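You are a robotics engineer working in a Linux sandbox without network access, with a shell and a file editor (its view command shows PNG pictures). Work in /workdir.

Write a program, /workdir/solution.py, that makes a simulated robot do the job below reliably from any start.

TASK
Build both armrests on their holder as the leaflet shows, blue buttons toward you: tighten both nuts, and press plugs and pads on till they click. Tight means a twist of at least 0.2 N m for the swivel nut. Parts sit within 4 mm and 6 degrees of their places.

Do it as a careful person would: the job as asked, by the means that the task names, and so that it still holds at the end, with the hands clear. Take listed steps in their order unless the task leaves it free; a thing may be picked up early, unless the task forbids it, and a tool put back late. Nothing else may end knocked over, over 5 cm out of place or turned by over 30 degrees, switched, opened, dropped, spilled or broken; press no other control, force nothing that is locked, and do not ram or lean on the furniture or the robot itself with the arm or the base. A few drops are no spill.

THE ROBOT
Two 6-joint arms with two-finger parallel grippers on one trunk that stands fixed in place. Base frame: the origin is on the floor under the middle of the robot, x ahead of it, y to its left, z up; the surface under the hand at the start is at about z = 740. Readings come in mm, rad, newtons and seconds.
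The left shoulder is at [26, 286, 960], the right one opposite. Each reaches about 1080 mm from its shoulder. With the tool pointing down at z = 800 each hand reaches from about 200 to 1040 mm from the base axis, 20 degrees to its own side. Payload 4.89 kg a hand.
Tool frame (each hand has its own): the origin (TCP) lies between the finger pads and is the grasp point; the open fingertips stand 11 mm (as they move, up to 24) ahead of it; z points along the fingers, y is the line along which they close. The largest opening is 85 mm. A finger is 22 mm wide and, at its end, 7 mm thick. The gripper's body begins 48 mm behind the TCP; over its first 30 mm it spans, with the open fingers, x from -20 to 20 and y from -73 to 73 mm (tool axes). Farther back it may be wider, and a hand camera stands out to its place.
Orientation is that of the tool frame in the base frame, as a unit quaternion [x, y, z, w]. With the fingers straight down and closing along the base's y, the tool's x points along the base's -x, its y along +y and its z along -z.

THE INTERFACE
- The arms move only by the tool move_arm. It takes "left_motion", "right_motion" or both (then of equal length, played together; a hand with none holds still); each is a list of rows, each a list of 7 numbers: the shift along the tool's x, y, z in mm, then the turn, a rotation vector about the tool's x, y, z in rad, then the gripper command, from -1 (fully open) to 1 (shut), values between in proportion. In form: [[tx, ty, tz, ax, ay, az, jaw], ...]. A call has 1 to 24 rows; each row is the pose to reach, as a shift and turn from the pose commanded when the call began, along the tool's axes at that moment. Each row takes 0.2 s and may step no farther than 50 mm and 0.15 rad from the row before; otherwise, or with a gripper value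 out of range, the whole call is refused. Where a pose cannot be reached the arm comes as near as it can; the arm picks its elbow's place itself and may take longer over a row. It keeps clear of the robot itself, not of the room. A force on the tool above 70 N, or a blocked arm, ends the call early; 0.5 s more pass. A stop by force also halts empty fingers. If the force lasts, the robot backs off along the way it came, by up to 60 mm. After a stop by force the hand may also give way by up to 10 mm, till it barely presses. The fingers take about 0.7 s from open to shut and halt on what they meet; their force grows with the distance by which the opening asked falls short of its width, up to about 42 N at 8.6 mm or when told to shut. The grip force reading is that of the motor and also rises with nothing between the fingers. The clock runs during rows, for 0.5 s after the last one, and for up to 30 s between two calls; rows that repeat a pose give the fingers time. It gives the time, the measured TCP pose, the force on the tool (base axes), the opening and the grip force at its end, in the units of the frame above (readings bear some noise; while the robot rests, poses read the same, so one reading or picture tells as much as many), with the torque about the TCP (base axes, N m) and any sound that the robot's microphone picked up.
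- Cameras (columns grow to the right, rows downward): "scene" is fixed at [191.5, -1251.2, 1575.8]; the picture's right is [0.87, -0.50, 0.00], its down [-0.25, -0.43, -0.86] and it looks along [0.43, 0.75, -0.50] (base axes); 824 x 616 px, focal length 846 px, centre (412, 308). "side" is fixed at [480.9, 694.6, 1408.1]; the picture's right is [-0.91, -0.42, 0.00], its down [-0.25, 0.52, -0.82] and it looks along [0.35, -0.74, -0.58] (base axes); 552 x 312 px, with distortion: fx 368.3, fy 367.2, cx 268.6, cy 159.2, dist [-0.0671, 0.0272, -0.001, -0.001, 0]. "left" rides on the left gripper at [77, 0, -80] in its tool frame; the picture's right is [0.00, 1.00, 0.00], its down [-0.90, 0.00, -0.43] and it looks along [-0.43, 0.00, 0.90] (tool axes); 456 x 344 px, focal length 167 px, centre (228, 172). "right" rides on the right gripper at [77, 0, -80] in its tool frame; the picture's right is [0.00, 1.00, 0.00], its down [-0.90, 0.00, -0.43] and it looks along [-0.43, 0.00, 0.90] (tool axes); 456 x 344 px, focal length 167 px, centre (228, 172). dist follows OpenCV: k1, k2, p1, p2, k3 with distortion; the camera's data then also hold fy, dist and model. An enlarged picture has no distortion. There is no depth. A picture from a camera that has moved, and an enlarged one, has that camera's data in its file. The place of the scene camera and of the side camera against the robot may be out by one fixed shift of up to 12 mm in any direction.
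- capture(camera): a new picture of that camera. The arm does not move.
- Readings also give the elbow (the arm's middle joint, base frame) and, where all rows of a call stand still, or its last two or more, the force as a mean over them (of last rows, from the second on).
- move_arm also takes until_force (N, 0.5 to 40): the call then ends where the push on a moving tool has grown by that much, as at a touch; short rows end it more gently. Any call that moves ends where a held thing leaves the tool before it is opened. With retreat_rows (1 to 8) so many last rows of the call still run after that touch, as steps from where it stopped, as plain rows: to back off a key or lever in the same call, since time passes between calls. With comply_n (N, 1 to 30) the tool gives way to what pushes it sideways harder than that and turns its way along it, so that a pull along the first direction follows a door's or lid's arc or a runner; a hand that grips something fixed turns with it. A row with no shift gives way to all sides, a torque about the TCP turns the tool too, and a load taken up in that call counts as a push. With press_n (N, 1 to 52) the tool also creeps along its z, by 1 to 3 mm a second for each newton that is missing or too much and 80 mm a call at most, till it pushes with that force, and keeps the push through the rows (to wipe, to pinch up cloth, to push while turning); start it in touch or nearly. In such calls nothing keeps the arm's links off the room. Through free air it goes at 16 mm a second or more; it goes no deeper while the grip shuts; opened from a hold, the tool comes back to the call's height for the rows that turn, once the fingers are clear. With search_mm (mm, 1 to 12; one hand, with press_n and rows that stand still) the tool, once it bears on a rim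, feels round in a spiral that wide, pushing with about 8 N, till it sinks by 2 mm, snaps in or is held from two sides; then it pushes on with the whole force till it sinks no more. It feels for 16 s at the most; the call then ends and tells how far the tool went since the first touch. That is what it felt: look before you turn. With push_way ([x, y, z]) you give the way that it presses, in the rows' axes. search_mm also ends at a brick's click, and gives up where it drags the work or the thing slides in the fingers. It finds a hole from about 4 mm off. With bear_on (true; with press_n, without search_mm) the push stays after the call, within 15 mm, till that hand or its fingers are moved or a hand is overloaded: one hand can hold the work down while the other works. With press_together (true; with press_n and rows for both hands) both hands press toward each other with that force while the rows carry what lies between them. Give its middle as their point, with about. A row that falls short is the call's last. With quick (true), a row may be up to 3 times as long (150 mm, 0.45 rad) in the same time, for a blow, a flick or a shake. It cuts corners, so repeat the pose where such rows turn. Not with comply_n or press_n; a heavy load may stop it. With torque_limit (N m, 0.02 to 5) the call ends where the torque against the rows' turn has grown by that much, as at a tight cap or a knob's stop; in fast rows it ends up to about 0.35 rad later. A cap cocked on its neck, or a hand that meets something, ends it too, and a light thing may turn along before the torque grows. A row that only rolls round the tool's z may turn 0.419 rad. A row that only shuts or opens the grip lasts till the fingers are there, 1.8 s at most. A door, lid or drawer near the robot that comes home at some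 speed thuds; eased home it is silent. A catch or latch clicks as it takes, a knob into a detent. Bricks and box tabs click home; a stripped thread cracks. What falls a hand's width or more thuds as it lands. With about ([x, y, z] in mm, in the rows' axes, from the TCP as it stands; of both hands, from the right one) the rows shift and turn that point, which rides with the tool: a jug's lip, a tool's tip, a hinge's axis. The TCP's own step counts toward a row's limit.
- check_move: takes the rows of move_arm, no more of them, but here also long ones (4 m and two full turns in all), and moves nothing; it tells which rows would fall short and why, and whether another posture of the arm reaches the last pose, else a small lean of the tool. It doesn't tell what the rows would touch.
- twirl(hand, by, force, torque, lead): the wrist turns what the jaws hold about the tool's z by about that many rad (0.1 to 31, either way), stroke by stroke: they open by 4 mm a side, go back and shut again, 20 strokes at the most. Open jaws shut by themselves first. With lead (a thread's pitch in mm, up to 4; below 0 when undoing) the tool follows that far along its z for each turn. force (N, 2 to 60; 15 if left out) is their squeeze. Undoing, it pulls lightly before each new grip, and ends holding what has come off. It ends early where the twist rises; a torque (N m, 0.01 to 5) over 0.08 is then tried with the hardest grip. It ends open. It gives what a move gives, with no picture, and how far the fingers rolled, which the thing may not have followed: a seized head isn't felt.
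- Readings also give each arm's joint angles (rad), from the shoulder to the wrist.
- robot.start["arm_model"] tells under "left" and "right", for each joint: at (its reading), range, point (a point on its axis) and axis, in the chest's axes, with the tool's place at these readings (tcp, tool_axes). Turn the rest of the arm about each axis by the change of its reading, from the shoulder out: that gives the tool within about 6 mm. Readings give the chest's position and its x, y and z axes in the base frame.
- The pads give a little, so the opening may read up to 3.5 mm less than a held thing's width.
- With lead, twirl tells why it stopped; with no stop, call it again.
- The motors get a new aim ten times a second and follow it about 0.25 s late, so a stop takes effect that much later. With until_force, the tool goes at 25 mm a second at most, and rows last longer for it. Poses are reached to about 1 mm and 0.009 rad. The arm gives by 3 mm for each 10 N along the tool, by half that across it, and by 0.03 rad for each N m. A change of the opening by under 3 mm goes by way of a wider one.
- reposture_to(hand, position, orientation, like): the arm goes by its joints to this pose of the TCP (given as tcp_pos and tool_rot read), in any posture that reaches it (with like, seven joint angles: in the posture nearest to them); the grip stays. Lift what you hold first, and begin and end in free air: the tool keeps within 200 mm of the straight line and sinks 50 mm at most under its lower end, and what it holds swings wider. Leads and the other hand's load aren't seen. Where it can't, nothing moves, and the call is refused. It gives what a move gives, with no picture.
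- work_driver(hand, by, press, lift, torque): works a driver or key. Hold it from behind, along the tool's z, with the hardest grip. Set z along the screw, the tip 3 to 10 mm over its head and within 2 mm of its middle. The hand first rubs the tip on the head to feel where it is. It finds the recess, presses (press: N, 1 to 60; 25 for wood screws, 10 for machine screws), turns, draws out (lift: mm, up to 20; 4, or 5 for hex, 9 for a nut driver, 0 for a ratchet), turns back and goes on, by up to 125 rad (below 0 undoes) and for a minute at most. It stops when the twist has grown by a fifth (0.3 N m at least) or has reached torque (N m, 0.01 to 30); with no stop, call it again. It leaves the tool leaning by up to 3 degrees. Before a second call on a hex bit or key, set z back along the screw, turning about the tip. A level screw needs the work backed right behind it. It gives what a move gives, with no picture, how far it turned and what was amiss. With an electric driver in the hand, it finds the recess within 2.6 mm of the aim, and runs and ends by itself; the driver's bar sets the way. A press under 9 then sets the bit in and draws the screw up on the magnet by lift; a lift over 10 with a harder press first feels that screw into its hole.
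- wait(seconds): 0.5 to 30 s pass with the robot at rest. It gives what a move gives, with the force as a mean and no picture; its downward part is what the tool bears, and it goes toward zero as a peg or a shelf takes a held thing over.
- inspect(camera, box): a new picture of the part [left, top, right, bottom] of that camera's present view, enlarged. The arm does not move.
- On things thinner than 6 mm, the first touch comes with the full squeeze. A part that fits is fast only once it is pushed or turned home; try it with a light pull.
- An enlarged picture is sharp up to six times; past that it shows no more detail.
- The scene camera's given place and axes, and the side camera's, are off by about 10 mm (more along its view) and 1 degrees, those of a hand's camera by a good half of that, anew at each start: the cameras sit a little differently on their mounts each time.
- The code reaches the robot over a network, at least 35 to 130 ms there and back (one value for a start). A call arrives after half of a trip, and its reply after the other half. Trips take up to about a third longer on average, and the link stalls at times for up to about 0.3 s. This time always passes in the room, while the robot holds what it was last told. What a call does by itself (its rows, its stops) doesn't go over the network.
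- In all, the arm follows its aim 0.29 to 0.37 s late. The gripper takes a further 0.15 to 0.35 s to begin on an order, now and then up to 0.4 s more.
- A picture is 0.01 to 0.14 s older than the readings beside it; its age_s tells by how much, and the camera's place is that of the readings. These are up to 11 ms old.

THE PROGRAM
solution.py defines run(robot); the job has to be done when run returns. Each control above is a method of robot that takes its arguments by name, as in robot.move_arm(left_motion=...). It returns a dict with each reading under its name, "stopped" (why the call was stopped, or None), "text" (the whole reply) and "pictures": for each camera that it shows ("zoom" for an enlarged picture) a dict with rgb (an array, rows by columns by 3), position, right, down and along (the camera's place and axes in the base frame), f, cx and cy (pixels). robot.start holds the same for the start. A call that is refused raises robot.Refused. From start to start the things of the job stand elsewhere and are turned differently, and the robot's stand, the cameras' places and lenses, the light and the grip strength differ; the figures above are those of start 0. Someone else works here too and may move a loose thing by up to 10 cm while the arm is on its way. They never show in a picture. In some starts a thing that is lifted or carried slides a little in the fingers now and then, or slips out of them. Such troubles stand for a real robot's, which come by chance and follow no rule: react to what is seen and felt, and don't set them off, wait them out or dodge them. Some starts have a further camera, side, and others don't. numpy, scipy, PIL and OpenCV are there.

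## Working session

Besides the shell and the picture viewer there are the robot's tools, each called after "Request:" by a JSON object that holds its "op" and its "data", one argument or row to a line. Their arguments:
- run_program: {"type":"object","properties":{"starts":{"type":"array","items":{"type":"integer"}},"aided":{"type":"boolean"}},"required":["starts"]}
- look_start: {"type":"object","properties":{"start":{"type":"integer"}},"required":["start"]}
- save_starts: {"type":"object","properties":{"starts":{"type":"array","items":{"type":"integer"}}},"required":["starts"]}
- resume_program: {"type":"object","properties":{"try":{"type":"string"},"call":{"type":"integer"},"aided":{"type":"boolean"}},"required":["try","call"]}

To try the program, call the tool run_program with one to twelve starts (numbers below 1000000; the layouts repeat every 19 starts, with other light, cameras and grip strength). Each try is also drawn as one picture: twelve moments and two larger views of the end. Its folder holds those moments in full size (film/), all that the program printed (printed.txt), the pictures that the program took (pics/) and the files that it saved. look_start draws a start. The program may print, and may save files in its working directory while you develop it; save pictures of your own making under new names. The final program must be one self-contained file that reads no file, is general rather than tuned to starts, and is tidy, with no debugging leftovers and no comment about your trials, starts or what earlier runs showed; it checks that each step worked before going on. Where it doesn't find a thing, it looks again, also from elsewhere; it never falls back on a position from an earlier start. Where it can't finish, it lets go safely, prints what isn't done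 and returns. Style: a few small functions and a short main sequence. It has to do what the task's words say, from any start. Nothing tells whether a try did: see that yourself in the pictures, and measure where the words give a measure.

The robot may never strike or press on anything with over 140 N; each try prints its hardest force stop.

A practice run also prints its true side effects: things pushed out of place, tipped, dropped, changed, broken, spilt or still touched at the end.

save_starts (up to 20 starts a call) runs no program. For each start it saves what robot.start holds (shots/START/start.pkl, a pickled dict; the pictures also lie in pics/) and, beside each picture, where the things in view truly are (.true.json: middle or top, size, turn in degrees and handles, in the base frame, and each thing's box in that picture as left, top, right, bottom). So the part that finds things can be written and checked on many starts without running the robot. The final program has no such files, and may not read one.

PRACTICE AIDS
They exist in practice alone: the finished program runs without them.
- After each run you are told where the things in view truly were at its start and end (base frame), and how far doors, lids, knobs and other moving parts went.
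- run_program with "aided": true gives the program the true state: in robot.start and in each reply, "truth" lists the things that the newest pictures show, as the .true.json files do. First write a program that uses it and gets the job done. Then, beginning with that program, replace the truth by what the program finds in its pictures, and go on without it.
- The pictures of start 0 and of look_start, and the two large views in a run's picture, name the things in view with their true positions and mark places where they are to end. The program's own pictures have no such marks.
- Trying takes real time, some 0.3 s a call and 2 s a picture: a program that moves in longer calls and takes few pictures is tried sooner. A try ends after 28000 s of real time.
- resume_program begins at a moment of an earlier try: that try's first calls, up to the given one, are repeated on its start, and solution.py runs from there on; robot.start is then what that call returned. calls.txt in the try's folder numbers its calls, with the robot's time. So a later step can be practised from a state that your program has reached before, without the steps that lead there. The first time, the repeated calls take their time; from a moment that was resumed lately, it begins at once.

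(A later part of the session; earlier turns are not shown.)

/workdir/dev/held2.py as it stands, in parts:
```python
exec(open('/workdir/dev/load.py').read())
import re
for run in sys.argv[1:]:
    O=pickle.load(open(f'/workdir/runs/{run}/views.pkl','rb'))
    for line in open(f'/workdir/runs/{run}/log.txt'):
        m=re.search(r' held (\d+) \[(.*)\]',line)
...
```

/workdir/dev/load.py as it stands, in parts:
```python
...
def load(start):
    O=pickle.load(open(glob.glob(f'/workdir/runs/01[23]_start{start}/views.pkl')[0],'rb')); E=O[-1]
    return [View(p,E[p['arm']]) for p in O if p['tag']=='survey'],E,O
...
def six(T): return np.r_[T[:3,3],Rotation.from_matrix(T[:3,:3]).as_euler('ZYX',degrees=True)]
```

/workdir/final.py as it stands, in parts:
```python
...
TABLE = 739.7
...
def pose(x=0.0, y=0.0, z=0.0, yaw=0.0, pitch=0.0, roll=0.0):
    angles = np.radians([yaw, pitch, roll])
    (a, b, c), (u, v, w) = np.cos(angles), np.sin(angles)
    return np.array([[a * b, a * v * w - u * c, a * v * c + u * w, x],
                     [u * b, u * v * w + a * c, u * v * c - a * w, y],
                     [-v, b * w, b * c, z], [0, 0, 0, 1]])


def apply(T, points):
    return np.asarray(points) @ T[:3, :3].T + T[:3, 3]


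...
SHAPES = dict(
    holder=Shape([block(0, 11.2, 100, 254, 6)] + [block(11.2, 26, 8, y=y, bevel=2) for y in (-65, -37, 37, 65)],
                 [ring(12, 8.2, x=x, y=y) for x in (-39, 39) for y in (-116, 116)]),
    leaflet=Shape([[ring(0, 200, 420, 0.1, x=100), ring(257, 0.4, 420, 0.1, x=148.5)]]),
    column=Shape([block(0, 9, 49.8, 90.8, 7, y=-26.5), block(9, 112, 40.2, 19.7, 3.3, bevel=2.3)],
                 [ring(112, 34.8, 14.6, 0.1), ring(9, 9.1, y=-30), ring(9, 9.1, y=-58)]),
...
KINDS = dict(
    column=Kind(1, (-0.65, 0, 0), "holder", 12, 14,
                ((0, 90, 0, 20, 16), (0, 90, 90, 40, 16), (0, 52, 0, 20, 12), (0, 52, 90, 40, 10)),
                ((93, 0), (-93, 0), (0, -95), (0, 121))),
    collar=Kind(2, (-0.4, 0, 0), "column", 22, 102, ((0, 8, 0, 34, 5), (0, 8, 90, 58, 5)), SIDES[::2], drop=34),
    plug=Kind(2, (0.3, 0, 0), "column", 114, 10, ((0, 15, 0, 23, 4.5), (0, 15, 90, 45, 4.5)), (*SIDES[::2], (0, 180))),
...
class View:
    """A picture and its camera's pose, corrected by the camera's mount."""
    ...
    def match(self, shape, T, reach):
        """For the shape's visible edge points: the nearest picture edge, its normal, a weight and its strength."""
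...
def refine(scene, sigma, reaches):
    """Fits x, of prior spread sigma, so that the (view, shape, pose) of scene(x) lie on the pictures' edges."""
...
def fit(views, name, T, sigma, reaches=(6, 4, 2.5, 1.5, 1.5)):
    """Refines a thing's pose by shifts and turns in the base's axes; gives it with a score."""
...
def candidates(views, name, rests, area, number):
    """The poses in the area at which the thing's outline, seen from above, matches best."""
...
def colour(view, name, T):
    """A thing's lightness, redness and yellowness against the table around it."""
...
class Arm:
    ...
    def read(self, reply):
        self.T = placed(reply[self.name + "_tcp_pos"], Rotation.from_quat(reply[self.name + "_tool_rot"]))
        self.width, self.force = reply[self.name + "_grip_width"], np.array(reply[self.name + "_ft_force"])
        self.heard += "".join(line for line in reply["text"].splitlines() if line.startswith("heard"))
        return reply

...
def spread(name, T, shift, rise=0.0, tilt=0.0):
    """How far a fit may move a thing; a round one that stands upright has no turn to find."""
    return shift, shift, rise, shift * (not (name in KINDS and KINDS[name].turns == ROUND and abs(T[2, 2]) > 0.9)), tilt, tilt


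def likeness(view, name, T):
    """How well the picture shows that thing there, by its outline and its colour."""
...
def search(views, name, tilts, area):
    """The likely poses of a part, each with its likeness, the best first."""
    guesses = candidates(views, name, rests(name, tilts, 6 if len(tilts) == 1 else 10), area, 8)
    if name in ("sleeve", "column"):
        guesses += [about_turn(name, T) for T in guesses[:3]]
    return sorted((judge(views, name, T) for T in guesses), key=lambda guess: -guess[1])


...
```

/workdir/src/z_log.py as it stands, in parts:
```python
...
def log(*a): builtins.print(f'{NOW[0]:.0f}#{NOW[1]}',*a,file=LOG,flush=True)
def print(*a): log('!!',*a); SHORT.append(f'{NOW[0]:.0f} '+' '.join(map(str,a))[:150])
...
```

View /workdir/pics/a.png

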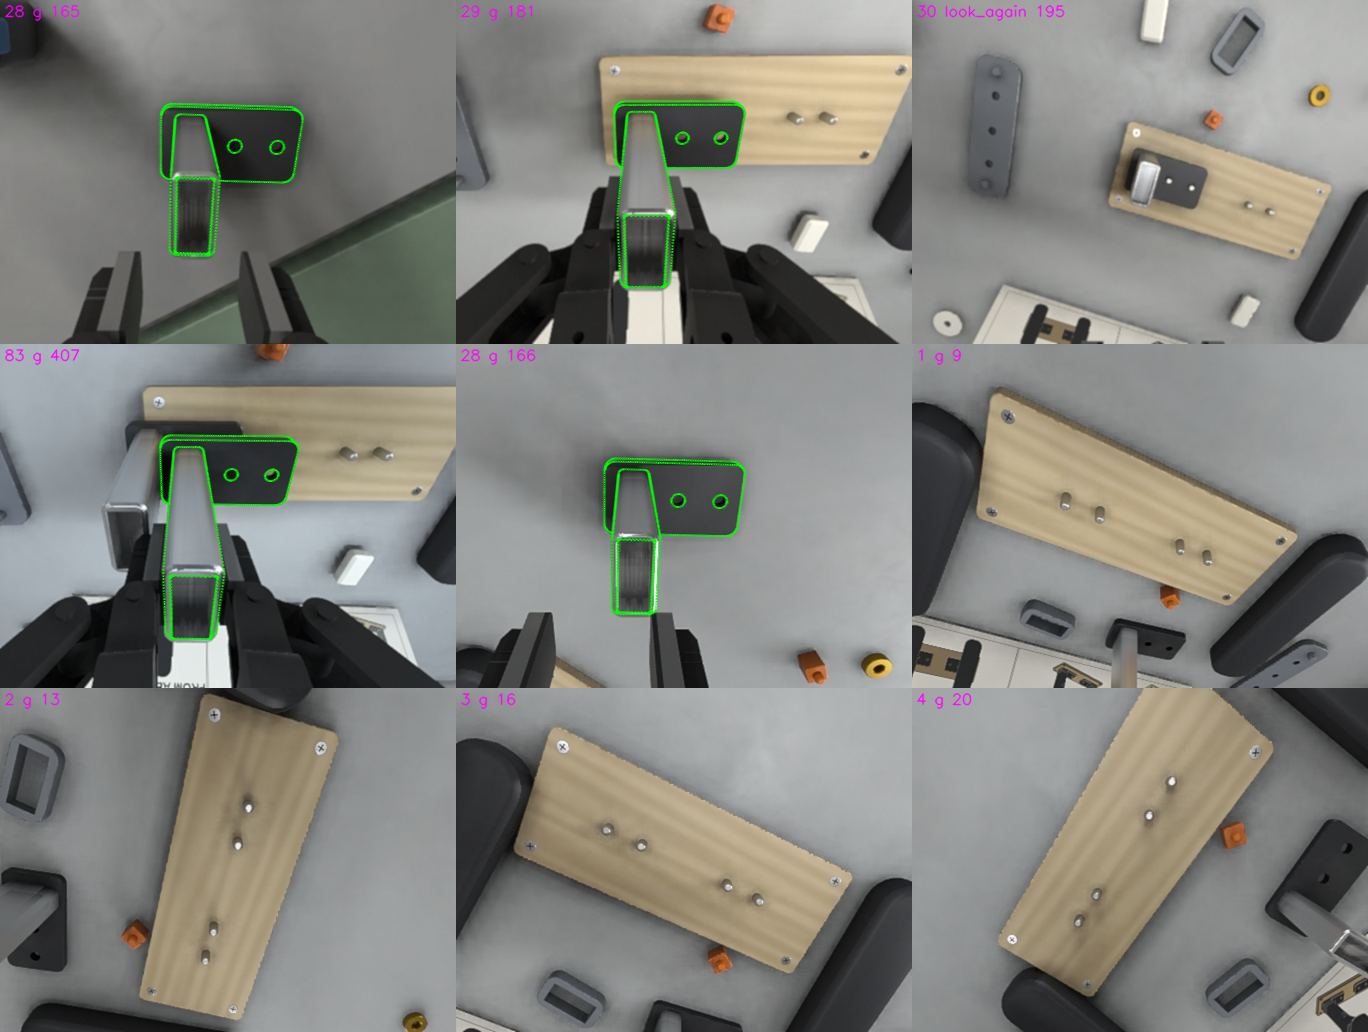

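```bash
cd /workdir; sed -n '76,88p' runs/019_start99/calls.txt | cut -c1-260; sed -n '/== nut -1/,$p' runs/019_start103/log.txt | cut -c1-170 | head -44; echo; sed -n '/== nut -1/,$p' runs/019_start104/log.txt | cut -c1-170 | grep -v "lower" | head -30; grep -E "!!|stock|exam" runs/019_start104/log.txt | cut -c1-150
```

```text
76 181.3 s move_arm
77 181.4 s inspect
78 183.2 s move_arm
79 184.3 s move_arm
80 185.2 s move_arm
81 186.1 s move_arm
82 187.0 s move_arm
83 187.9 s move_arm
84 189.5 s move_arm
85 190.8 s move_arm
86 192.9 s move_arm
87 195.0 s move_arm
88 195.1 s inspect
1069#477 == nut -1 cpu 174
1069#477 put_on nut arm-1 cost 6 w25.5 L0/0 from [ 660.6 -315.8  739.7   30.     0.     0. ] to [ 752.4 -156.7  934.2   15.9]
1080#481   close 107 [-0.3 -0.2  0.  -0. ] 0.35
1087#484   took w 26.4 26.9
1093#487   held 108 [ 0. -0.  0. -0.  0. -0.]
1101#494     lower 5.2 [-0.1  0.4] F [-0.9 -0.7  0.2] stop
1102#495   enter False [0. 0.] at [-0.2  0.   9.1 -0.1  0.  -0.1] F [-0.2  0.   0.7]
1105#497     lower 5.5 [-0.1 -0.6] F [0.4 0.2 1.4] stop
1106#498   enter False [0. 0.] at [-0.2 -0.2  9.3 -0.1  0.   0. ] F [-0.6  0.3 -0.8]
1108#500     lower 5.4 [0.5 0. ] F [-0.1  0.5  0.6] stop
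1109#501   enter False [1.5 0. ] at [1.2 1.  9.4 0.4 0.  0. ] F [-0.2  0.2  0.4]
1112#503     lower 5.5 [-0.   0.1] F [0.9 0.4 0.2] stop
1113#504   enter False [-1.5  0. ] at [-1.7 -0.   8.8 -0.2  0.   0. ] F [-1.1 -0.4 -0.3]
1114#506   held 109 [ 0.3 -0.   0.  -0.  -0.   0. ]
1120#511     lower 5.3 [-0.2 -0.4] F [ 0.5 -0.5  0.5] stop
1121#512   enter False [0. 0.] at [-0.1 -0.5  9.5 -0.2 -0.   0. ] F [ 0.6 -0.2 -0.3]
1126#515     lower 0.9 [-0.2  0.1] F [-0.6 -0.3  0.4] stop
1126#515   enter True [0.  1.5] at [-0.3  1.6  0.9  0.4  0.1  0. ] F [-0.6 -0.3  0.4]
1138#521   seen 110 nut [-0.1  1.5 -0.4 -0. ] 0.44 [ 751.9 -155.2  933.8   15.9]
1138#521   seen 110 plate [ 0.1 -0.4  0.  -0.1] 0.4 [ 752.3 -156.3  909.7 -179.2]
1146#525     lower -2.2 [ 0.3 -0.5] F [0.  0.6 0. ] 
1211#526     right [ 751.9 -155.8  957.3] w 38.3  ['fingers rolled: 18.326'] 
1273#527     right [ 751.5 -155.9  955.8] w 38.3  ['fingers rolled: 15.708'] 
1316#528     right [ 751.3 -154.9  954.6] w 38.6 the twist at the wrist rose to the torque asked for ['fingers rolled: 4.119'] 
1327#534   seen 112 nut [-3.8  0.9 -1.5  0. ] 0.39 [ 748.4 -155.5  926.2    0.8]
1340#541   examine 114 nut [ 752.3 -156.3  934.6] None
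1340#541 !! Looking again: the nut is not in its place.
1353#549 stock 117 4 missing ['nut'] ['holder', 'leaflet']
1406#580 stock 121 15 missing ['nut'] ['holder', 'leaflet']
1470#612 stock 136 15 missing ['nut'] ['holder', 'leaflet']
1537#644 stock 151 15 missing ['nut'] ['holder', 'leaflet']
1537#644 == nut -1 cpu 256
1537#644 put_on nut arm-1 cost 6 w25.5 L0/0 from [587.4 152.5 739.7   6.    0.    0. ] to [ 752.3 -156.3  934.2  -29.2]
1571#648   close 166 [-0.6  0.4  0.   0. ] 0.37
1578#651   took w 25.6 26.8
1586#654   held 167 [ 0.2  0.   0.1 -0.1  0.  -0. ]
1590#657     lower 7.2 [-0.3 -0.2] F [-0.5 -0.4 -0.3] stop
1591#658   enter False [0. 0.] at [-0.4 -0.4  9.3  0.2 -0.2 -0.2] F [0.9 0.2 0.1]
1594#661     lower 7.2 [0.6 0.1] F [0.2 0.1 1.3] stop
1595#662   enter False [0. 0.] at [-0.1 -0.3  9.3 -0.4  0.1  0.4] F [ 0.8 -0.2  0.2]
1599#666     lower 7.3 [-0.6  0.3] F [-0.4  0.4  0.5] stop
1600#667   enter False [1.5 0. ] at [ 1.8 -0.7  9.5  0.1 -0.2 -0.2] F [-0.1  0.4 -0.7]
1605#671     lower 7.3 [-0.  -0.2] F [-0.3  0.2 -0.3] stop
1606#672   enter False [-1.5  0. ] at [-1.4 -0.3  9.2  0.1 -0.2 -0.2] F [ 0.1 -0.4 -0.8]

1185#508 == nut -1 cpu 190
1185#508 put_on nut arm-1 cost 6 w25.5 L0/0 from [ 625.8 -371.6  739.7    6.     0.     0. ] to [ 751.  -203.3  934.2  -14.8]
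1196#512   close 114 [-0.9 -0.1  0.   0. ] 0.36
1204#515   took w 25.4 21.5
1211#518   held 115 [ 0.3  0.   0.1 -0.   0.1 -0. ]
1216#521   enter True [0. 0.] at [-0.  -0.6  0.5 -0.2 -0.1 -0.1] F [ 0.7 -1.5  3.7]
1228#527   seen 116 nut [ 0.7  0.1  0.1 -0. ] 0.47 [ 751.8 -203.3  934.3  -14.8]
1228#527   seen 116 plate [-0.2 -0.3  0.   0.2] 0.48 [ 751.2 -203.   909.7 -179.6]
1303#532     right [ 751.6 -204.8  959. ] w 40.1  ['fingers rolled: 18.326'] 
1368#533     right [ 752.1 -204.5  956.9] w 39.2  ['fingers rolled: 15.708'] 
1407#534     right [ 749.7 -205.9  956.2] w 38.9 it turns too hard, or the strokes slip, at about 0.33 N m ['fingers rolled: 4.503'] 
1411#536 !! Looking again: the nut is not tight yet.
1422#544 stock 118 4 missing [] ['holder', 'leaflet']
1422#544 == nut -1 cpu 194
1431#548   seen 122 nut [-1.2 -0.1  2.4 -0. ] 0.14 [ 749.8 -203.1  936.6  -14.8]
1444#555   examine 124 nut [ 751.  -203.3  941.1] None
1444#555 !! Looking again: the nut is not in its place.
1457#563 stock 127 4 missing ['nut'] ['holder', 'leaflet']
1513#594 stock 131 15 missing ['nut'] ['holder', 'leaflet']
1579#626 stock 146 15 missing ['nut'] ['holder', 'leaflet']
1647#658 stock 161 15 missing ['nut'] ['holder', 'leaflet']
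1647#658 == nut -1 cpu 281
1647#658 put_on nut arm-1 cost 6 w25.5 L0/0 from [708.  160.9 739.7  30.    0.    0. ] to [ 751.2 -203.   934.2  -29.6]
1686#662   close 176 [ 0.6  0.3  0.  -0. ] 0.35
1694#665   took w 25.3 21.5
1702#668   held 177 [ 0.8  0.   0.1  0.   0.1 -0. ]
1709#673   enter False [0. 0.] at [ 0.5 -0.3  9.1  0.1  0.3  0.2] F [1.  0.5 0.3]
1713#676   enter False [0. 0.] at [ 0.5 -0.3  9.4 -0.  -0.4  0. ] F [ 0.2  0.7 -0.4]
1717#679   enter False [1.5 0. ] at [ 1.3 -0.8  9.1  0.1  0.1 -0.2] F [-0.3  0.4  0.5]
1722#684   enter False [-1.5  0. ] at [-1.2 -0.   9.2  0.2 -0.2  0.3] F [ 0.2 -0.2 -0.1]
98#56 stock 11 15 missing [] ['holder', 'leaflet']
949#409 !! Looking again: the plate is not in the fingers.
986#426   examine 91 plate [910.  168.9 749. ] [909.9 169.2 739.7 167.4   0.    0. ]
986#426 stock 87 4 missing [] ['holder', 'leaflet']
1057#453 !! Looking again: the spacer is not in the fingers.
1086#468   examine 103 spacer [ 601.1 -155.2  743.4] [ 601.  -155.3  739.7    6.     0.     0. ]
1086#468 stock 99 4 missing [] ['holder', 'leaflet']
1411#536 !! Looking again: the nut is not tight yet.
1422#544 stock 118 4 missing [] ['holder', 'leaflet']
1444#555   examine 124 nut [ 751.  -203.3  941.1] None
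1444#555 !! Looking again: the nut is not in its place.
1457#563 stock 127 4 missing ['nut'] ['holder', 'leaflet']
1513#594 stock 131 15 missing ['nut'] ['holder', 'leaflet']
1579#626 stock 146 15 missing ['nut'] ['holder', 'leaflet']
1647#658 stock 161 15 missing ['nut'] ['holder', 'leaflet']
1790#733 !! Looking again: the nut does not go on.
1808#743 stock 181 4 missing ['nut'] ['holder', 'leaflet']
1864#775 stock 185 15 missing ['nut'] ['holder', 'leaflet']
1933#807 stock 200 15 missing ['nut'] ['holder', 'leaflet']
2004#839 stock 215 15 missing ['nut'] ['holder', 'leaflet']
2136#908 !! Looking again: the nut does not go on.
2171#920 stock 234 4 missing ['nut'] ['holder', 'leaflet']
2232#951 stock 238 15 missing ['nut'] ['holder', 'leaflet']
2301#983 stock 253 15 missing ['nut'] ['holder', 'leaflet']
2371#1015 stock 268 15 missing ['nut'] ['holder', 'leaflet']
2371#1015 !! Looking again: no nut is in sight.
2406#1023 stock 283 4 missing ['nut'] ['holder', 'leaflet']
2464#1055 stock 287 15 missing ['nut'] ['holder', 'leaflet']
2531#1087 stock 302 15 missing ['nut'] ['holder', 'leaflet']
2604#1119 stock 317 15 missing ['nut'] ['holder', 'leaflet']
2604#1119 !! Looking again: no nut is in sight.
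2634#1127 stock 332 4 missing ['nut'] ['holder', 'leaflet']
2690#1159 stock 336 15 missing ['nut'] ['holder', 'leaflet']
2755#1191 stock 351 15 missing ['nut'] ['holder', 'leaflet']
2827#1223 stock 366 15 missing ['nut'] ['holder', 'leaflet']
2827#1223 !! Looking again: no nut is in sight.
2861#1231 stock 381 4 missing ['nut'] ['holder', 'leaflet']
2918#1263 stock 385 15 missing ['nut'] ['holder', 'leaflet']
2987#1295 stock 400 15 missing ['nut'] ['holder', 'leaflet']
3060#1327 stock 415 15 missing ['nut'] ['holder', 'leaflet']
3060#1327 !! Looking again: no nut is in sight.
3060#1327 !! Stopped: the nut has failed too often. Not done: right nut, left nut, right pad, left pad
```

```bash
cd /workdir; sed -n '/== latch -1/,$p' runs/019_start106/log.txt | cut -c1-200 | head -50; for s in 100 101 102 107 111; do echo "--- $s"; sed -n '/== nut -1/,/== pad -1/p' runs/019_start$s/log.txt | grep -E "enter|held|seen.*spacer|seen.*plate" | cut -c1-120; done
```

```text
875#350 == latch -1 cpu 172
875#350 restage nut arm-1 cost 5 w25.5 L0/0 from [ 713.8 -254.   739.7    6.     0.     0. ] to [ 684.8 -242.4  739.7   -0. ]
889#353   close 90 [0.2 0.3 0.  0. ] 0.37
896#356   took w 25.2 32.5
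899#358   held 91 [ 0.4  0.   0.1 -0.   0.  -0. ]
903#360     lower -0.1 [0.5 0.2] F [-1.9  0.1  4.9] 
907#362 restage nut arm-1 cost 5 w25.5 L0/0 from [ 684.8 -242.4  739.7   -0.     0.     0. ] to [ 684.8 -242.4  739.7    0. ]
911#364   close 92 [ 0.5  0.4  0.  -0. ] 0.36
919#367   took w 25.3 33.3
921#369   held 93 [ 0.3 -0.   0.1 -0.   0.  -0. ]
925#371     lower -0.1 [ 0.1 -0.4] F [ 0.3  1.2 -0.5] stop
928#373 restage nut arm-1 cost 5 w25.5 L0/0 from [ 684.8 -242.4  739.7    0.     0.     0. ] to [ 684.8 -242.4  739.7    0. ]
932#375   close 94 [ 0.1 -0.2  0.   0. ] 0.37
940#378   took w 25.2 32.6
942#380   held 95 [ 0.2 -0.   0.   0.  -0.  -0. ]
946#382     lower -0.0 [0.2 0.1] F [-0.6  0.   4. ] 
950#384 restage nut arm-1 cost 5 w25.5 L0/0 from [ 684.8 -242.4  739.7    0.     0.     0. ] to [ 684.8 -242.4  739.7    0. ]
955#386   close 96 [ 0.5 -0.1  0.   0. ] 0.37
962#389   took w 25.2 32.2
964#391   held 97 [-1.1  0.  -0.1  0.  -0.1  0. ]
968#393     lower -0.8 [0.8 0.3] F [-0.9 -0.5  1.1] 
971#395 !! Looking again: the hands can't get at the latch.
982#403 stock 98 4 missing [] ['holder', 'leaflet']
982#403 == latch -1 cpu 191
982#403 restage nut arm-1 cost 5 w25.5 L0/0 from [ 684.9 -242.6  739.7    0.     0.     0. ] to [ 684.8 -242.4  739.7    0. ]
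992#405   close 102 [-0.3  0.7  0.   0. ] 0.37
1000#408   took w 25.1 32.7
1001#410   held 103 [ 0.3  0.   0.   0.   0.  -0. ]
1006#412     lower -0.1 [0.  0.5] F [ 0.5 -0.3  0.4] stop
1009#414 restage nut arm-1 cost 5 w25.5 L0/0 from [ 684.8 -242.4  739.7    0.     0.     0. ] to [ 684.8 -242.4  739.7    0. ]
1013#416   close 104 [0.4 0.5 0.  0. ] 0.37
1021#419   took w 25.3 32.9
1022#421   held 105 [ 0.1 -0.   0.   0.   0.  -0. ]
1026#423     lower -0.1 [0.1 0.5] F [-0.3 -0.3  2.7] 
1029#425 restage nut arm-1 cost 5 w25.5 L0/0 from [ 684.8 -242.4  739.7    0.     0.     0. ] to [ 684.8 -242.4  739.7    0. ]
1033#427   close 106 [0.6 0.8 0.  0. ] 0.37
1041#430   took w 25.1 32.3
1042#432   held 107 [ 0.4 -0.   0.1  0.   0.  -0. ]
1046#434     lower 0.1 [-0.1  0.3] F [ 0.2 -0.5  4.8] 
1051#436 restage nut arm-1 cost 5 w25.5 L0/0 from [ 684.8 -242.4  739.7    0.     0.     0. ] to [ 684.8 -242.4  739.7    0. ]
1055#438   close 108 [0.1 0.5 0.  0. ] 0.37
1063#441   took w 25.2 31.8
1064#443   held 109 [-0.1  0.   0.   0.   0.   0. ]
1068#445     lower -0.0 [-0.3 -0.1] F [1.  0.6 4. ] 
1071#447 !! Looking again: the hands can't get at the latch.
1082#455 stock 110 4 missing [] ['holder', 'leaflet']
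1082#455 == latch -1 cpu 208
1082#455 restage nut arm-1 cost 5 w25.5 L0/0 from [ 685.1 -242.8  739.7    0.     0.     0. ] to [ 684.8 -242.4  739.7    0. ]
1092#457   close 114 [-0.4  0.5  0.   0. ] 0.37
1099#460   took w 24.8 33.0
--- 100
1119#485   held 101 [ 0.5  0.   0.  -0.   0.  -0. ]
1125#489   enter True [0. 0.] at [-0.7 -0.5  1.1  0.3  0.2 -0. ] F [ 0.1 -0.3  0.7]
1136#495   seen 102 plate [-0.2 -0.4  0.   0. ] 0.44 [ 799.2 -154.9  909.7   -0.6]
1325#508   seen 104 plate [-1.3  0.3  0.  -4.7] 0.45 [ 797.9 -154.6  909.7   -5.2]
1351#516   held 107 [-0.1  0.   0.1  0.1  0.1 -0. ]
1356#519   enter True [0. 0.] at [-0.7 -0.9  1.  -0.2 -0.1  0.1] F [ 0.4 -0.2  1.1]
1374#526   seen 108 plate [ 0.9 -0.   0.   0.4] 0.43 [ 800.4   35.5  909.7 -180. ]
1563#541   seen 110 plate [-0.9 -0.3  0.  -6.6] 0.43 [801.3  35.8 909.7 173.5]
--- 101
1019#440   held 97 [ 0.3  0.   0.1 -0.   0.   0. ]
1025#443   enter True [0. 0.] at [-0.1  0.2  1.1  0.1 -0.3 -0.3] F [-0.3  1.5  1.2]
1036#449   seen 98 plate [ 0.2  0.2  0.  -0. ] 0.46 [ 749.5 -105.8  909.7   -0.2]
1225#462   seen 100 plate [-0.6 -0.3  0.  -5.4] 0.45 [ 749.  -106.1  909.7   -5.6]
1248#471   held 103 [-0.4  0.  -0.1  0.  -0.1  0. ]
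1253#474   enter True [0. 0.] at [-0.3  0.   0.6 -0.   0.  -0.2] F [-1.1  0.8  4.2]
1265#480   seen 104 plate [ 1.3  0.3  0.  -0. ] 0.36 [751.   84.5 909.7 179.2]
1452#493   seen 106 plate [-0.2 -1.3  0.  -5.3] 0.35 [751.2  85.7 909.7 173.9]
--- 102
886#404   held 93 [ 0.1  0.  -0.1  0.  -0.1  0. ]
890#407   enter True [0. 0.] at [ 0.2  0.4  0.9  0.2  0.  -0. ] F [-0.4  0.3  0.8]
909#415   seen 94 plate [-1.8  0.6  0.  -0.2] 0.45 [750.1 -56.7 909.7  -0. ]
1094#430   seen 96 plate [-2.1  0.3  0.  -5.9] 0.45 [748.  -56.5 909.7  -5.9]
1121#440   held 99 [-0.3  0.  -0.1 -0.  -0.1  0. ]
1128#445   enter True [0. 0.] at [ 0.5  0.1  0.9 -0.  -0.1  0.2] F [1.1 1.4 4.1]
1139#451   seen 100 plate [ 0.3 -0.7  0.   0. ] 0.46 [749.  132.9 909.7   1. ]
1327#465   seen 102 plate [ 2.9  0.6  0.  -6.2] 0.47 [751.9 133.6 909.7  -5.1]
--- 107
1104#488   held 102 [ 0.1  0.   0.  -0.  -0.1 -0. ]
1112#494   enter True [0. 0.] at [-0.9 -0.2  0.8 -0.2  0.1  0.1] F [ 0.4 -0.4  0.7]
1123#500   seen 103 plate [ 0.9 -0.5  0.  -0. ] 0.39 [ 849.3 -104.5  909.7  178.7]
1311#515   seen 105 plate [ 1.1  0.3  0.  -5.3] 0.38 [ 848.2 -104.8  909.7  173.4]
1337#525   held 108 [-0.2  0.   0.   0.1 -0.  -0. ]
1343#528   enter True [0. 0.] at [-0.  -0.   0.8 -0.3 -0.  -0.1] F [ 0.4 -1.   1. ]
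1354#534   seen 109 plate [ 0.4  0.6  0.  -0. ] 0.38 [850.9  85.2 909.7   0. ]
1543#551   seen 111 plate [ 0.7  1.   0.  -4.4] 0.39 [851.6  86.1 909.7  -4.4]
--- 111
1174#492   held 115 [-0.1  0.  -0.  -0.1 -0.  -0. ]
1179#495   enter True [0. 0.] at [-0.1  0.3  0.7 -0.  -0.  -0.1] F [-0.6 -0.3  0.8]
1191#501   seen 116 plate [ 0.  -0.1  0.  -0. ] 0.47 [ 802.1 -155.5  909.7 -179.8]
1380#514   seen 118 plate [ 3.5  0.2  0.  -4.5] 0.38 [ 798.6 -155.8  909.7  175.7]
1405#524   held 121 [-0.   0.  -0.   0.  -0.1  0. ]
1410#528   enter False [0. 0.] at [-0.3 -0.2  9.  -0.1 -0.1  0.1] F [ 0.  -0.1 -0.2]
1414#531   enter False [0. 0.] at [-0.1  0.3  9.8 -0.1 -0.1  0.1] F [ 0.  -0.8  0.5]
1419#534   enter False [1.5 0. ] at [ 1.6  0.   9.8 -0.1 -0.1  0.1] F [ 0.5  0.3 -0.2]
1422#536   enter True [-1.5  0. ] at [-1.8  0.8  1.   0.4  0.1 -0.2] F [-0.1  0.7  0.9]
1433#542   seen 122 plate [ 0.2  0.   0.  -0.1] 0.43 [ 801.4   32.7  909.7 -179. ]
1626#555   seen 124 plate [ 0.3 -0.7  0.  -6.2] 0.43 [801.1  33.4 909.7 174.8]
```

```bash
cd /workdir; for s in 96 98 99 100 101 102 103 104 105 106 107 111; do echo "--- $s"; grep -B3 -A4 -E "left the tool" runs/019_start$s/log.txt | grep -E "put_on|restage|left the tool|examine|took" | sed 's/; the commanded pose is now the measured one//' | cut -c1-190; grep " held " runs/019_start$s/log.txt | grep -v "left the" | awk -F'[][]' '{split($2,a," "); if (a[1]^2+a[3]^2>4 || a[5]^2>4|| a[6]^2>4|| a[4]^2>4) print}' ; grep " close " runs/019_start$s/log.txt | awk -F'[][]' '{split($2,a," "); if (a[1]^2+a[2]^2>9 || $3<0.28) print}' | head -4; done
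```

```text
--- 96
828#370   took w 48.0 29.9
835#374     left [800.8  82.1 981.1] w 0.0 stopped in row 1 (left hand): the held thing left the tool ['heard: thud'] 
895#399   examine 88 plate [781.3 136.7 748.7] [781.6 129.9 749.7  10.8   0.7 -25.8]
151#66   held 27 [0.2 0.  2.  0.3 0.1 0.2]
590#258   held 63 [-1.4  0.   2.7 -0.   1.  -0.5]
834#373   held 83 [ 0.5 -0.   6.7 -0.3 -0.   1.2]
--- 98
199#82 put_on column arm-1 cost 6 w20 L0/0 from [ 802.6 -204.   739.7 -107.4    0.     0. ] to [ 849.8 -105.   751.7 -179.9]
213#87   took w 19.6 29.7
216#88     right [ 825.5 -154.3  899.3] w 0.1 stopped in row 10 (right hand): the held thing left the tool [] 
248#105   examine 35 column [ 783.1 -183.2  795.7] [ 807.2 -194.2  739.7 -114.2    0.     0. ]
318#132   close 42 [-0.9  0.7  0.   0.4] 0.17
363#151   close 50 [-0.5  0.3  0.  -0.5] 0.17
407#170   close 58 [-0.5  0.1  0.  -0.8] 0.17
453#189   close 66 [-0.2  0.5  0.  -0.3] 0.17
--- 99
--- 100
312#115   held 35 [-2.5  0.   2.5  1.1  0.8 -0. ]
--- 101
147#64   held 27 [-3.5  0.   4.1 -0.1  2.7 -0.2]
413#174   held 47 [ 0.1  0.  -0.4 -0.6  3.2 -0.1]
--- 102
131#59   close 26 [-3.  -0.2  0.   3.1] 0.52
--- 103
--- 104
924#399 put_on plate arm1 cost 7 w48 L0/0 from [910.5 170.2 739.7 166.4   0.    0. ] to [751.  -13.6 909.7 178.9]
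943#406   took w 48.1 21.7
946#407     left [886.7 146.3 845.1] w 0.0 stopped in row 8 (left hand): the held thing left the tool [] 
986#426   examine 91 plate [910.  168.9 749. ] [909.9 169.2 739.7 167.4   0.    0. ]
1029#444 put_on spacer arm-1 cost 12 w22 L0/0 from [ 596.3 -147.   739.7    6.     0.     0. ] to [ 751.2 -203.2  919.7  -29.8]
1050#450   took w 20.7 21.8
1053#451     right [ 597.1 -148.9  881.9] w 0.1 stopped in row 7 (right hand): the held thing left the tool [] 
1086#468   examine 103 spacer [ 601.1 -155.2  743.4] [ 601.  -155.3  739.7    6.     0.     0. ]
2132#906     right [724.3  17.7 999.2] w 0.1 stopped in row 18 (right hand): the held thing left the tool ['heard: thud'] 
1009#434   held 95 [ 0.9  0.  -2.3  0.  -0.2  0.6]
1748#705   held 179 [ 2.2 -0.  -1.4 -0.1 -2.4  0. ]
1780#727   held 180 [-2.9  0.  -0.  -0.   0.1  0. ]
--- 105
--- 106
100#57 restage latch arm-1 cost 16 w16 L5/5 from [ 921.  -125.5  739.7   70.1    0.     0. ] to [ 763.  -314.2  739.7   90. ]
148#64   took w 15.8 32.8
151#65     right [ 799.6 -267.3  822.4] w 0.5 stopped in row 14 (right hand): the held thing left the tool [] 
185#82   examine 31 latch [ 789.3 -329.6  747.5] [ 790.7 -316.1  748.4   -6.8   -0.    96.6]
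400#156 put_on column arm1 cost 6 w20 L0/0 from [852.4 332.2 739.7 -68.8   0.    0. ] to [849.2  34.7 751.7   0.4]
419#162   took w 20.1 32.9
422#163     left [850.5 162.  888.4] w 0.1 stopped in row 13 (left hand): the held thing left the tool [] 
465#182   examine 55 column [835.3 226.9 795.7] [854.7 245.5 739.7 -45.5   0.    0. ]
278#108   held 37 [ 0.5  0.   2.6 -1.3  0.3 -6.2]
592#232   held 67 [ 0.1 -0.   0.5 -0.2  0.4 -4.1]
736#291   held 79 [-0.5  0.   0.1 -1.9 -0.  -3. ]
851#339   held 87 [ 0.8  0.   5.1 -0.2  0.1  0.1]
--- 107
1594#573 put_on pad arm1 cost 6 w58 L0/0 from [728.9 253.9 739.7  -0.    0.    0. ] to [851.6  86.1 919.7  -4.4]
1613#580   took w 58.1 30.4
1616#581     left [744.3 230.  890.8] w 0.0 stopped in row 10 (left hand): the held thing left the tool [] 
1654#600   examine 122 pad [729.5 247.3 755. ] [731.8 247.3 739.7  10.1   0.    0. ]
256#104   held 33 [-1.4  0.   3.1 -0.1  0.7 -0.2]
605#263   held 60 [-0.7  0.   6.6 -0.2  0.3 -0.1]
1046#462   close 97 [0.1 0.2 0.  0. ] 0.27
--- 111
198#84 restage plate arm-1 cost 21 w10 L0/0 from [877.1 -65.8 739.7  87.9   0.    0. ] to [495.9 -56.4 739.7 120. ]
226#90   took w 10.0 27.2
229#91     right [ 842.9 -124.7  828.7] w 0.0 stopped in row 8 (right hand): the held thing left the tool [] 
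258#108   examine 35 plate [878.5 -70.3 749.3] [877.4 -69.5 739.7  88.2   0.    0. ]
386#151 put_on column arm1 cost 6 w20 L0/0 from [566.4 181.  739.7 -60.    0.    0. ] to [799.6  34.6 751.7   0.3]
406#157   took w 19.9 26.9
408#158     left [613.7 151.1 895.4] w 0.0 stopped in row 9 (left hand): the held thing left the tool [] 
449#177   examine 51 column [534.2 158.8 795.7] [557.3 172.8 739.7 -59.    0.    0. ]
191#80   held 29 [ 0.7 -0.   4.8 -0.6 -0.2  0.2]
367#141   held 43 [ 0.2  0.   6.7 -0.4 -0.7  0.5]
```

```bash
cd /workdir; cat > dev/cal2.py <<'EOF'
exec(open('/workdir/dev/load.py').read())
def calfit(views,T,m):
    def scene(x):
        for view in views: view.T=view.given@m@pose(*x[:6])
        return [(view,SHAPES['holder'],T@pose(*x[6:])) for view in views]
    x,score=refine(scene,(4,4,4,1,1,1,10,10,.3,3),(20,14,9,6,4,2.5,1.5,1.5))
    return score,T@pose(x[6],x[7],0,x[9]),m@pose(*x[:6])
for run in sys.argv[1:]:
    O=pickle.load(open(f'/workdir/runs/{run}/views.pkl','rb'))[:11]
    v=View(O[0],np.eye(4)); x,y=800,-50
    turned=[pose(z=TABLE,yaw=yaw) for yaw in range(-90,90,5)]
    g=[fit([v],'holder',T,(5,5,0,3),(4,3,2,1.5)) for T in candidates([v],'holder',turned,np.array([[x-200.,y-250],[x+200,y+250]]),5)]
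    T,s=max(g,key=lambda g:g[1]*(colour(v,'holder',g[0])[2]>.06)); print(run,six(T)[:4],round(s,2))
    for part in (O[1:6],O[6:11]):
        views=[View(p,np.eye(4)) for p in part]; t=time.process_time()
        R=[calfit(views,T,m) for m in (pose(),pose(z=10),pose(z=-10),pose(y=8),pose(y=-8),pose(8),pose(-8))]
        s,T,m=max(R,key=lambda r:r[0]); print('   ',np.round([r[0] for r in R],2).tolist(),six(T)[:4],six(m),round(time.process_time()-t,1))
EOF
cat > dev/seat1.py <<'EOF'
exec(open('/workdir/dev/load.py').read())
import re,collections
order=list(KINDS); P=collections.defaultdict(list); A=collections.defaultdict(list)
def rate(views,name,T):
    T2,s=fit(views,name,T,spread(name,T,3,3),(10,6,4,2.5,1.5,1.5)); d=(T2-T)[:3,3]
    return s,norm(d[:2]),d[2],np.mean([likeness(v,name,T2) for v in views])
for run in sys.argv[1:]:
    O=pickle.load(open(f'/workdir/runs/{run}/views.pkl','rb')); done=set(); step=None
    for line in open(f'/workdir/runs/{run}/log.txt'):
        m=re.search(r'== (\w+) (-?1)',line)
        if m: step=m[1],int(m[2])
        m=re.search(r' seen (\d+) (\w+) .* \[(.*)\]$',line.strip())
        if not m or step in done or m[2]!=step[0]: continue
        done.add(step); i=int(m[1]); views=[View(p,p['mount']) for p in O[i:i+2] if abs(p['t']-O[i]['t'])<9 and p['fits']]
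        name=step[0]; x,y,z,yaw=map(float,m[3].split()); T=pose(x,y,TABLE+KINDS[name].height,yaw)
        P[name].append(rate(views,name,T))
        if name!='pad':
            n=order[order.index(name)+1]; ax=T@pose(-KINDS[name].ahead) if name!='latch' else pose(x+37,y,0)
            if name=='column': yaw=0
            A[n].append(rate(views,n,pose(*ax[:2,3],TABLE+KINDS[n].height,0)@pose(KINDS[n].ahead)))
np.set_printoptions(precision=2)
for n in order:
    p,a=np.array(P[n]),np.array(A[n] or [[0,0,0,0]]); near=a[(a[:,1]<6)&(abs(a[:,2])<3)]
    print(n,len(p),'present min',p.min(0),'max',p.max(0),'| absent max',a.max(0)[[0,3]],'near',near.max(0)[[0,3]] if len(near) else None)
EOF
export OMP_NUM_THREADS=1 OPENBLAS_NUM_THREADS=1; (python dev/cal2.py 019_start{105,96,98,99,103,106,104} > /tmp/c.txt &) ; python dev/seat1.py 019_start{96,100,101,102,103,104,106,107,111} 018_start{19,21}; sleep 20; cat /tmp/c.txt
```

```text
column 22 present min [ 0.36  0.02 -2.15  0.36] max [0.5  0.06 0.2  0.49] | absent max [0 0] near [0 0]
collar 22 present min [ 0.22  0.01 -1.7   0.22] max [0.32 0.27 1.44 0.32] | absent max [0.15 0.14] near [0.15 0.14]
plug 22 present min [ 0.2   0.02 -0.98  0.2 ] max [0.49 0.07 1.69 0.49] | absent max [0.26 0.14] near [0.21 0.1 ]
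sleeve 22 present min [ 0.41  0.   -1.64  0.41] max [0.56 0.06 0.54 0.56] | absent max [0.06 0.03] near [0.06 0.03]
latch 20 present min [ 0.34  0.02 -1.08  0.35] max [0.5  0.08 0.89 0.49] | absent max [0.26 0.01] near [0.26 0.01]
disc 20 present min [ 0.46  0.   -2.1   0.03] max [0.65 0.06 0.69 0.36] | absent max [0.18 0.06] near None
plate 19 present min [ 0.37  0.01 -1.31  0.37] max [0.52 0.06 0.54 0.52] | absent max [0.11 0.1 ] near [0.1 0.1]
spacer 18 present min [ 0.35  0.01 -0.87  0.35] max [0.48 0.07 0.99 0.48] | absent max [0.14 0.01] near [0.14 0.01]
nut 16 present min [ 0.38  0.01 -0.39  0.38] max [0.5  0.06 1.45 0.49] | absent max [0.14 0.01] near [0.14 0.01]
pad 14 present min [ 0.55  0.01 -0.56  0.55] max [0.74 0.07 1.36 0.74] | absent max [0.24 0.14] near [0.24 0.14]
```

```bash
sleep 45; cat /tmp/c.txt
```

```text
019_start105 [760.7  31.6 739.7  -0.5] 0.52
    [0.5, 0.5, 0.5, 0.5, 0.5, 0.5, 0.38] [749.9  39.6 739.7   0.1] [ 8.8 -5.2 -1.4 -0.3  0.4  0.2] 5.6
    [0.53, 0.53, 0.52, 0.53, 0.52, 0.53, 0.52] [750.   40.  739.7   0. ] [-2.8  1.1 -6.   0.5 -0.2  0.5] 5.4
019_start96 [799.1 -13.1 739.7  -0.1] 0.46
    [0.47, 0.47, 0.47, 0.47, 0.47, 0.47, 0.47] [799.5 -10.6 739.7   0.3] [ 0.8  4.4 -0.9 -0.1  0.2  0.3] 5.5
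    [0.55, 0.55, 0.55, 0.55, 0.55, 0.55, 0.55] [799.8 -10.5 739.7   0.1] [-2.3  0.8  7.3 -0.3  0.3 -0. ] 5.4
019_start98 [844.9 -10.  739.7  -0.3] 0.37
    [0.42, 0.42, 0.42, 0.42, 0.42, 0.42, 0.42] [849.5 -10.  739.7   0.1] [-0.3  2.3 10.6 -0.2 -0.  -0.1] 5.6
    [0.45, 0.45, 0.45, 0.45, 0.45, 0.45, 0.45] [849.5  -9.9 739.7   0.1] [ 2.4 -1.3  1.1 -0.1 -0.4  0.4] 6.0
019_start99 [750.1  -5.3 739.7   0. ] 0.46
    [0.43, 0.43, 0.43, 0.43, 0.43, 0.43, 0.43] [749.8 -10.3 739.7   0.2] [-3.3  1.5 -0.9 -0.1 -0.1  0.3] 5.6
    [0.45, 0.45, 0.45, 0.45, 0.45, 0.45, 0.45] [750.1 -10.6 739.7   0. ] [-4.5  1.5  5.5 -0.2 -0.   0. ] 5.5
019_start103 [748.6 -59.8 739.7  -0.4] 0.48
    [0.49, 0.49, 0.49, 0.49, 0.49, 0.49, 0.49] [749.6 -60.3 739.7   0.5] [-1.6  1.1  6.  -0.7  0.3  0.3] 5.3
    [0.47, 0.47, 0.47, 0.47, 0.47, 0.47, 0.47] [750.  -60.1 739.7   0. ] [  0.7   1.1 -13.3   0.1  -0.1   0.4] 5.6
019_start106 [851.3 -67.4 739.7   0.5] 0.3
    [0.49, 0.49, 0.49, 0.49, 0.49, 0.49, 0.49] [849.7 -60.4 739.7   0.3] [  4.9   1.4 -12.9  -0.1   0.1  -0.3] 5.7
    [0.5, 0.5, 0.5, 0.5, 0.5, 0.5, 0.5] [849.8 -60.2 739.7   0.3] [ 1.4  2.8 -4.9  0.   0.  -0. ] 5.1
019_start104 [ 752.  -108.   739.7   -0.2] 0.56
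    [0.54, 0.54, 0.54, 0.54, 0.54, 0.54, 0.54] [ 750.  -109.7  739.7    0.3] [ 2.7  0.2  1.5 -0.6 -0.2  0.3] 4.6
    [0.52, 0.52, 0.52, 0.52, 0.52, 0.52, 0.52] [ 749.7 -109.4  739.7   -0.2] [-4.9  0.5  7.4  0.3 -0.1 -0.1] 5.7
```

```bash
cd /workdir; cat > dev/flip1.py <<'EOF'
exec(open('/workdir/dev/load.py').read())
np.set_printoptions(precision=2)
for run,i,T in (('96',88,pose(781.6,129.9,749.7,10.8,.7,-25.8)),('96',96,pose(781.6,129.9,749.7,10.8,.7,-25.8)),('104',91,pose(909.9,169.2,739.7,167.4)),('111',35,pose(877.4,-69.5,739.7,88.2))):
    O=pickle.load(open(f'/workdir/runs/019_start{run}/views.pkl','rb')); views=[View(p,p['mount']) for p in O[i:i+3]]
    for G in (T,T@pose(z=4.8,roll=180)@pose(z=-4.8)):
        G,s=fit(views,'plate',G,(4,4,8,4,10,10),(8,5,3,2,1.5,1.5)); M=[v.match(SHAPES['plate'],G,1.5) for v in views]
        P,L,S=(np.concatenate([m[k] for m in M]) for k in (0,3,4)); peg=P[:,2]>9.5
        print(run,six(G),round(s,3),'peg',round(L[peg].sum()),round(L[peg]@S[peg]/(L[peg].sum()+1e-9),2),'rest',round(L[~peg].sum()),round(L[~peg]@S[~peg]/L[~peg].sum(),2),'sum',round(L@(S-.15),1),'low',apply(G,SHAPES['plate'].points)[:,2].min()-TABLE)
EOF
export OMP_NUM_THREADS=1 OPENBLAS_NUM_THREADS=1; python dev/flip1.py
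```

```text
96 [781.6  129.85 749.59  10.78   0.74 -25.8 ] 0.453 peg 109 0.04 rest 874 0.5 sum 297.6 low -0.9184827536033708
96 [780.66 133.66 757.84  10.7    0.78 155.03] 0.391 peg 0 0.0 rest 482 0.39 sum 116.4 low -1.102941933227612
96 [781.61 129.84 749.69  10.8    0.57 -25.63] 0.45 peg 109 0.04 rest 874 0.5 sum 295.0 low -0.5875041896811126
96 [780.67 133.56 757.73  10.67   0.91 154.88] 0.38 peg 0 0.0 rest 481 0.38 sum 110.5 low -1.3930941830394659
104 [910.04 169.32 739.58 167.39   0.35  -0.69] 0.474 peg 112 0.43 rest 880 0.48 sum 321.4 low -0.4950718355888739
104 [909.72 168.07 753.44 166.33  -2.33 169.15] 0.286 peg 0 0.0 rest 477 0.28 sum 64.2 low -7.3043907626801
111 [877.86 -69.35 738.64  88.13  -0.01  -1.61] 0.475 peg 111 0.45 rest 880 0.48 sum 322.6 low -1.4326576549564152
111 [877.3  -68.1  749.2   87.8    1.59 177.84] 0.33 peg 0 0.0 rest 466 0.33 sum 83.3 low -10.597006050940763
```

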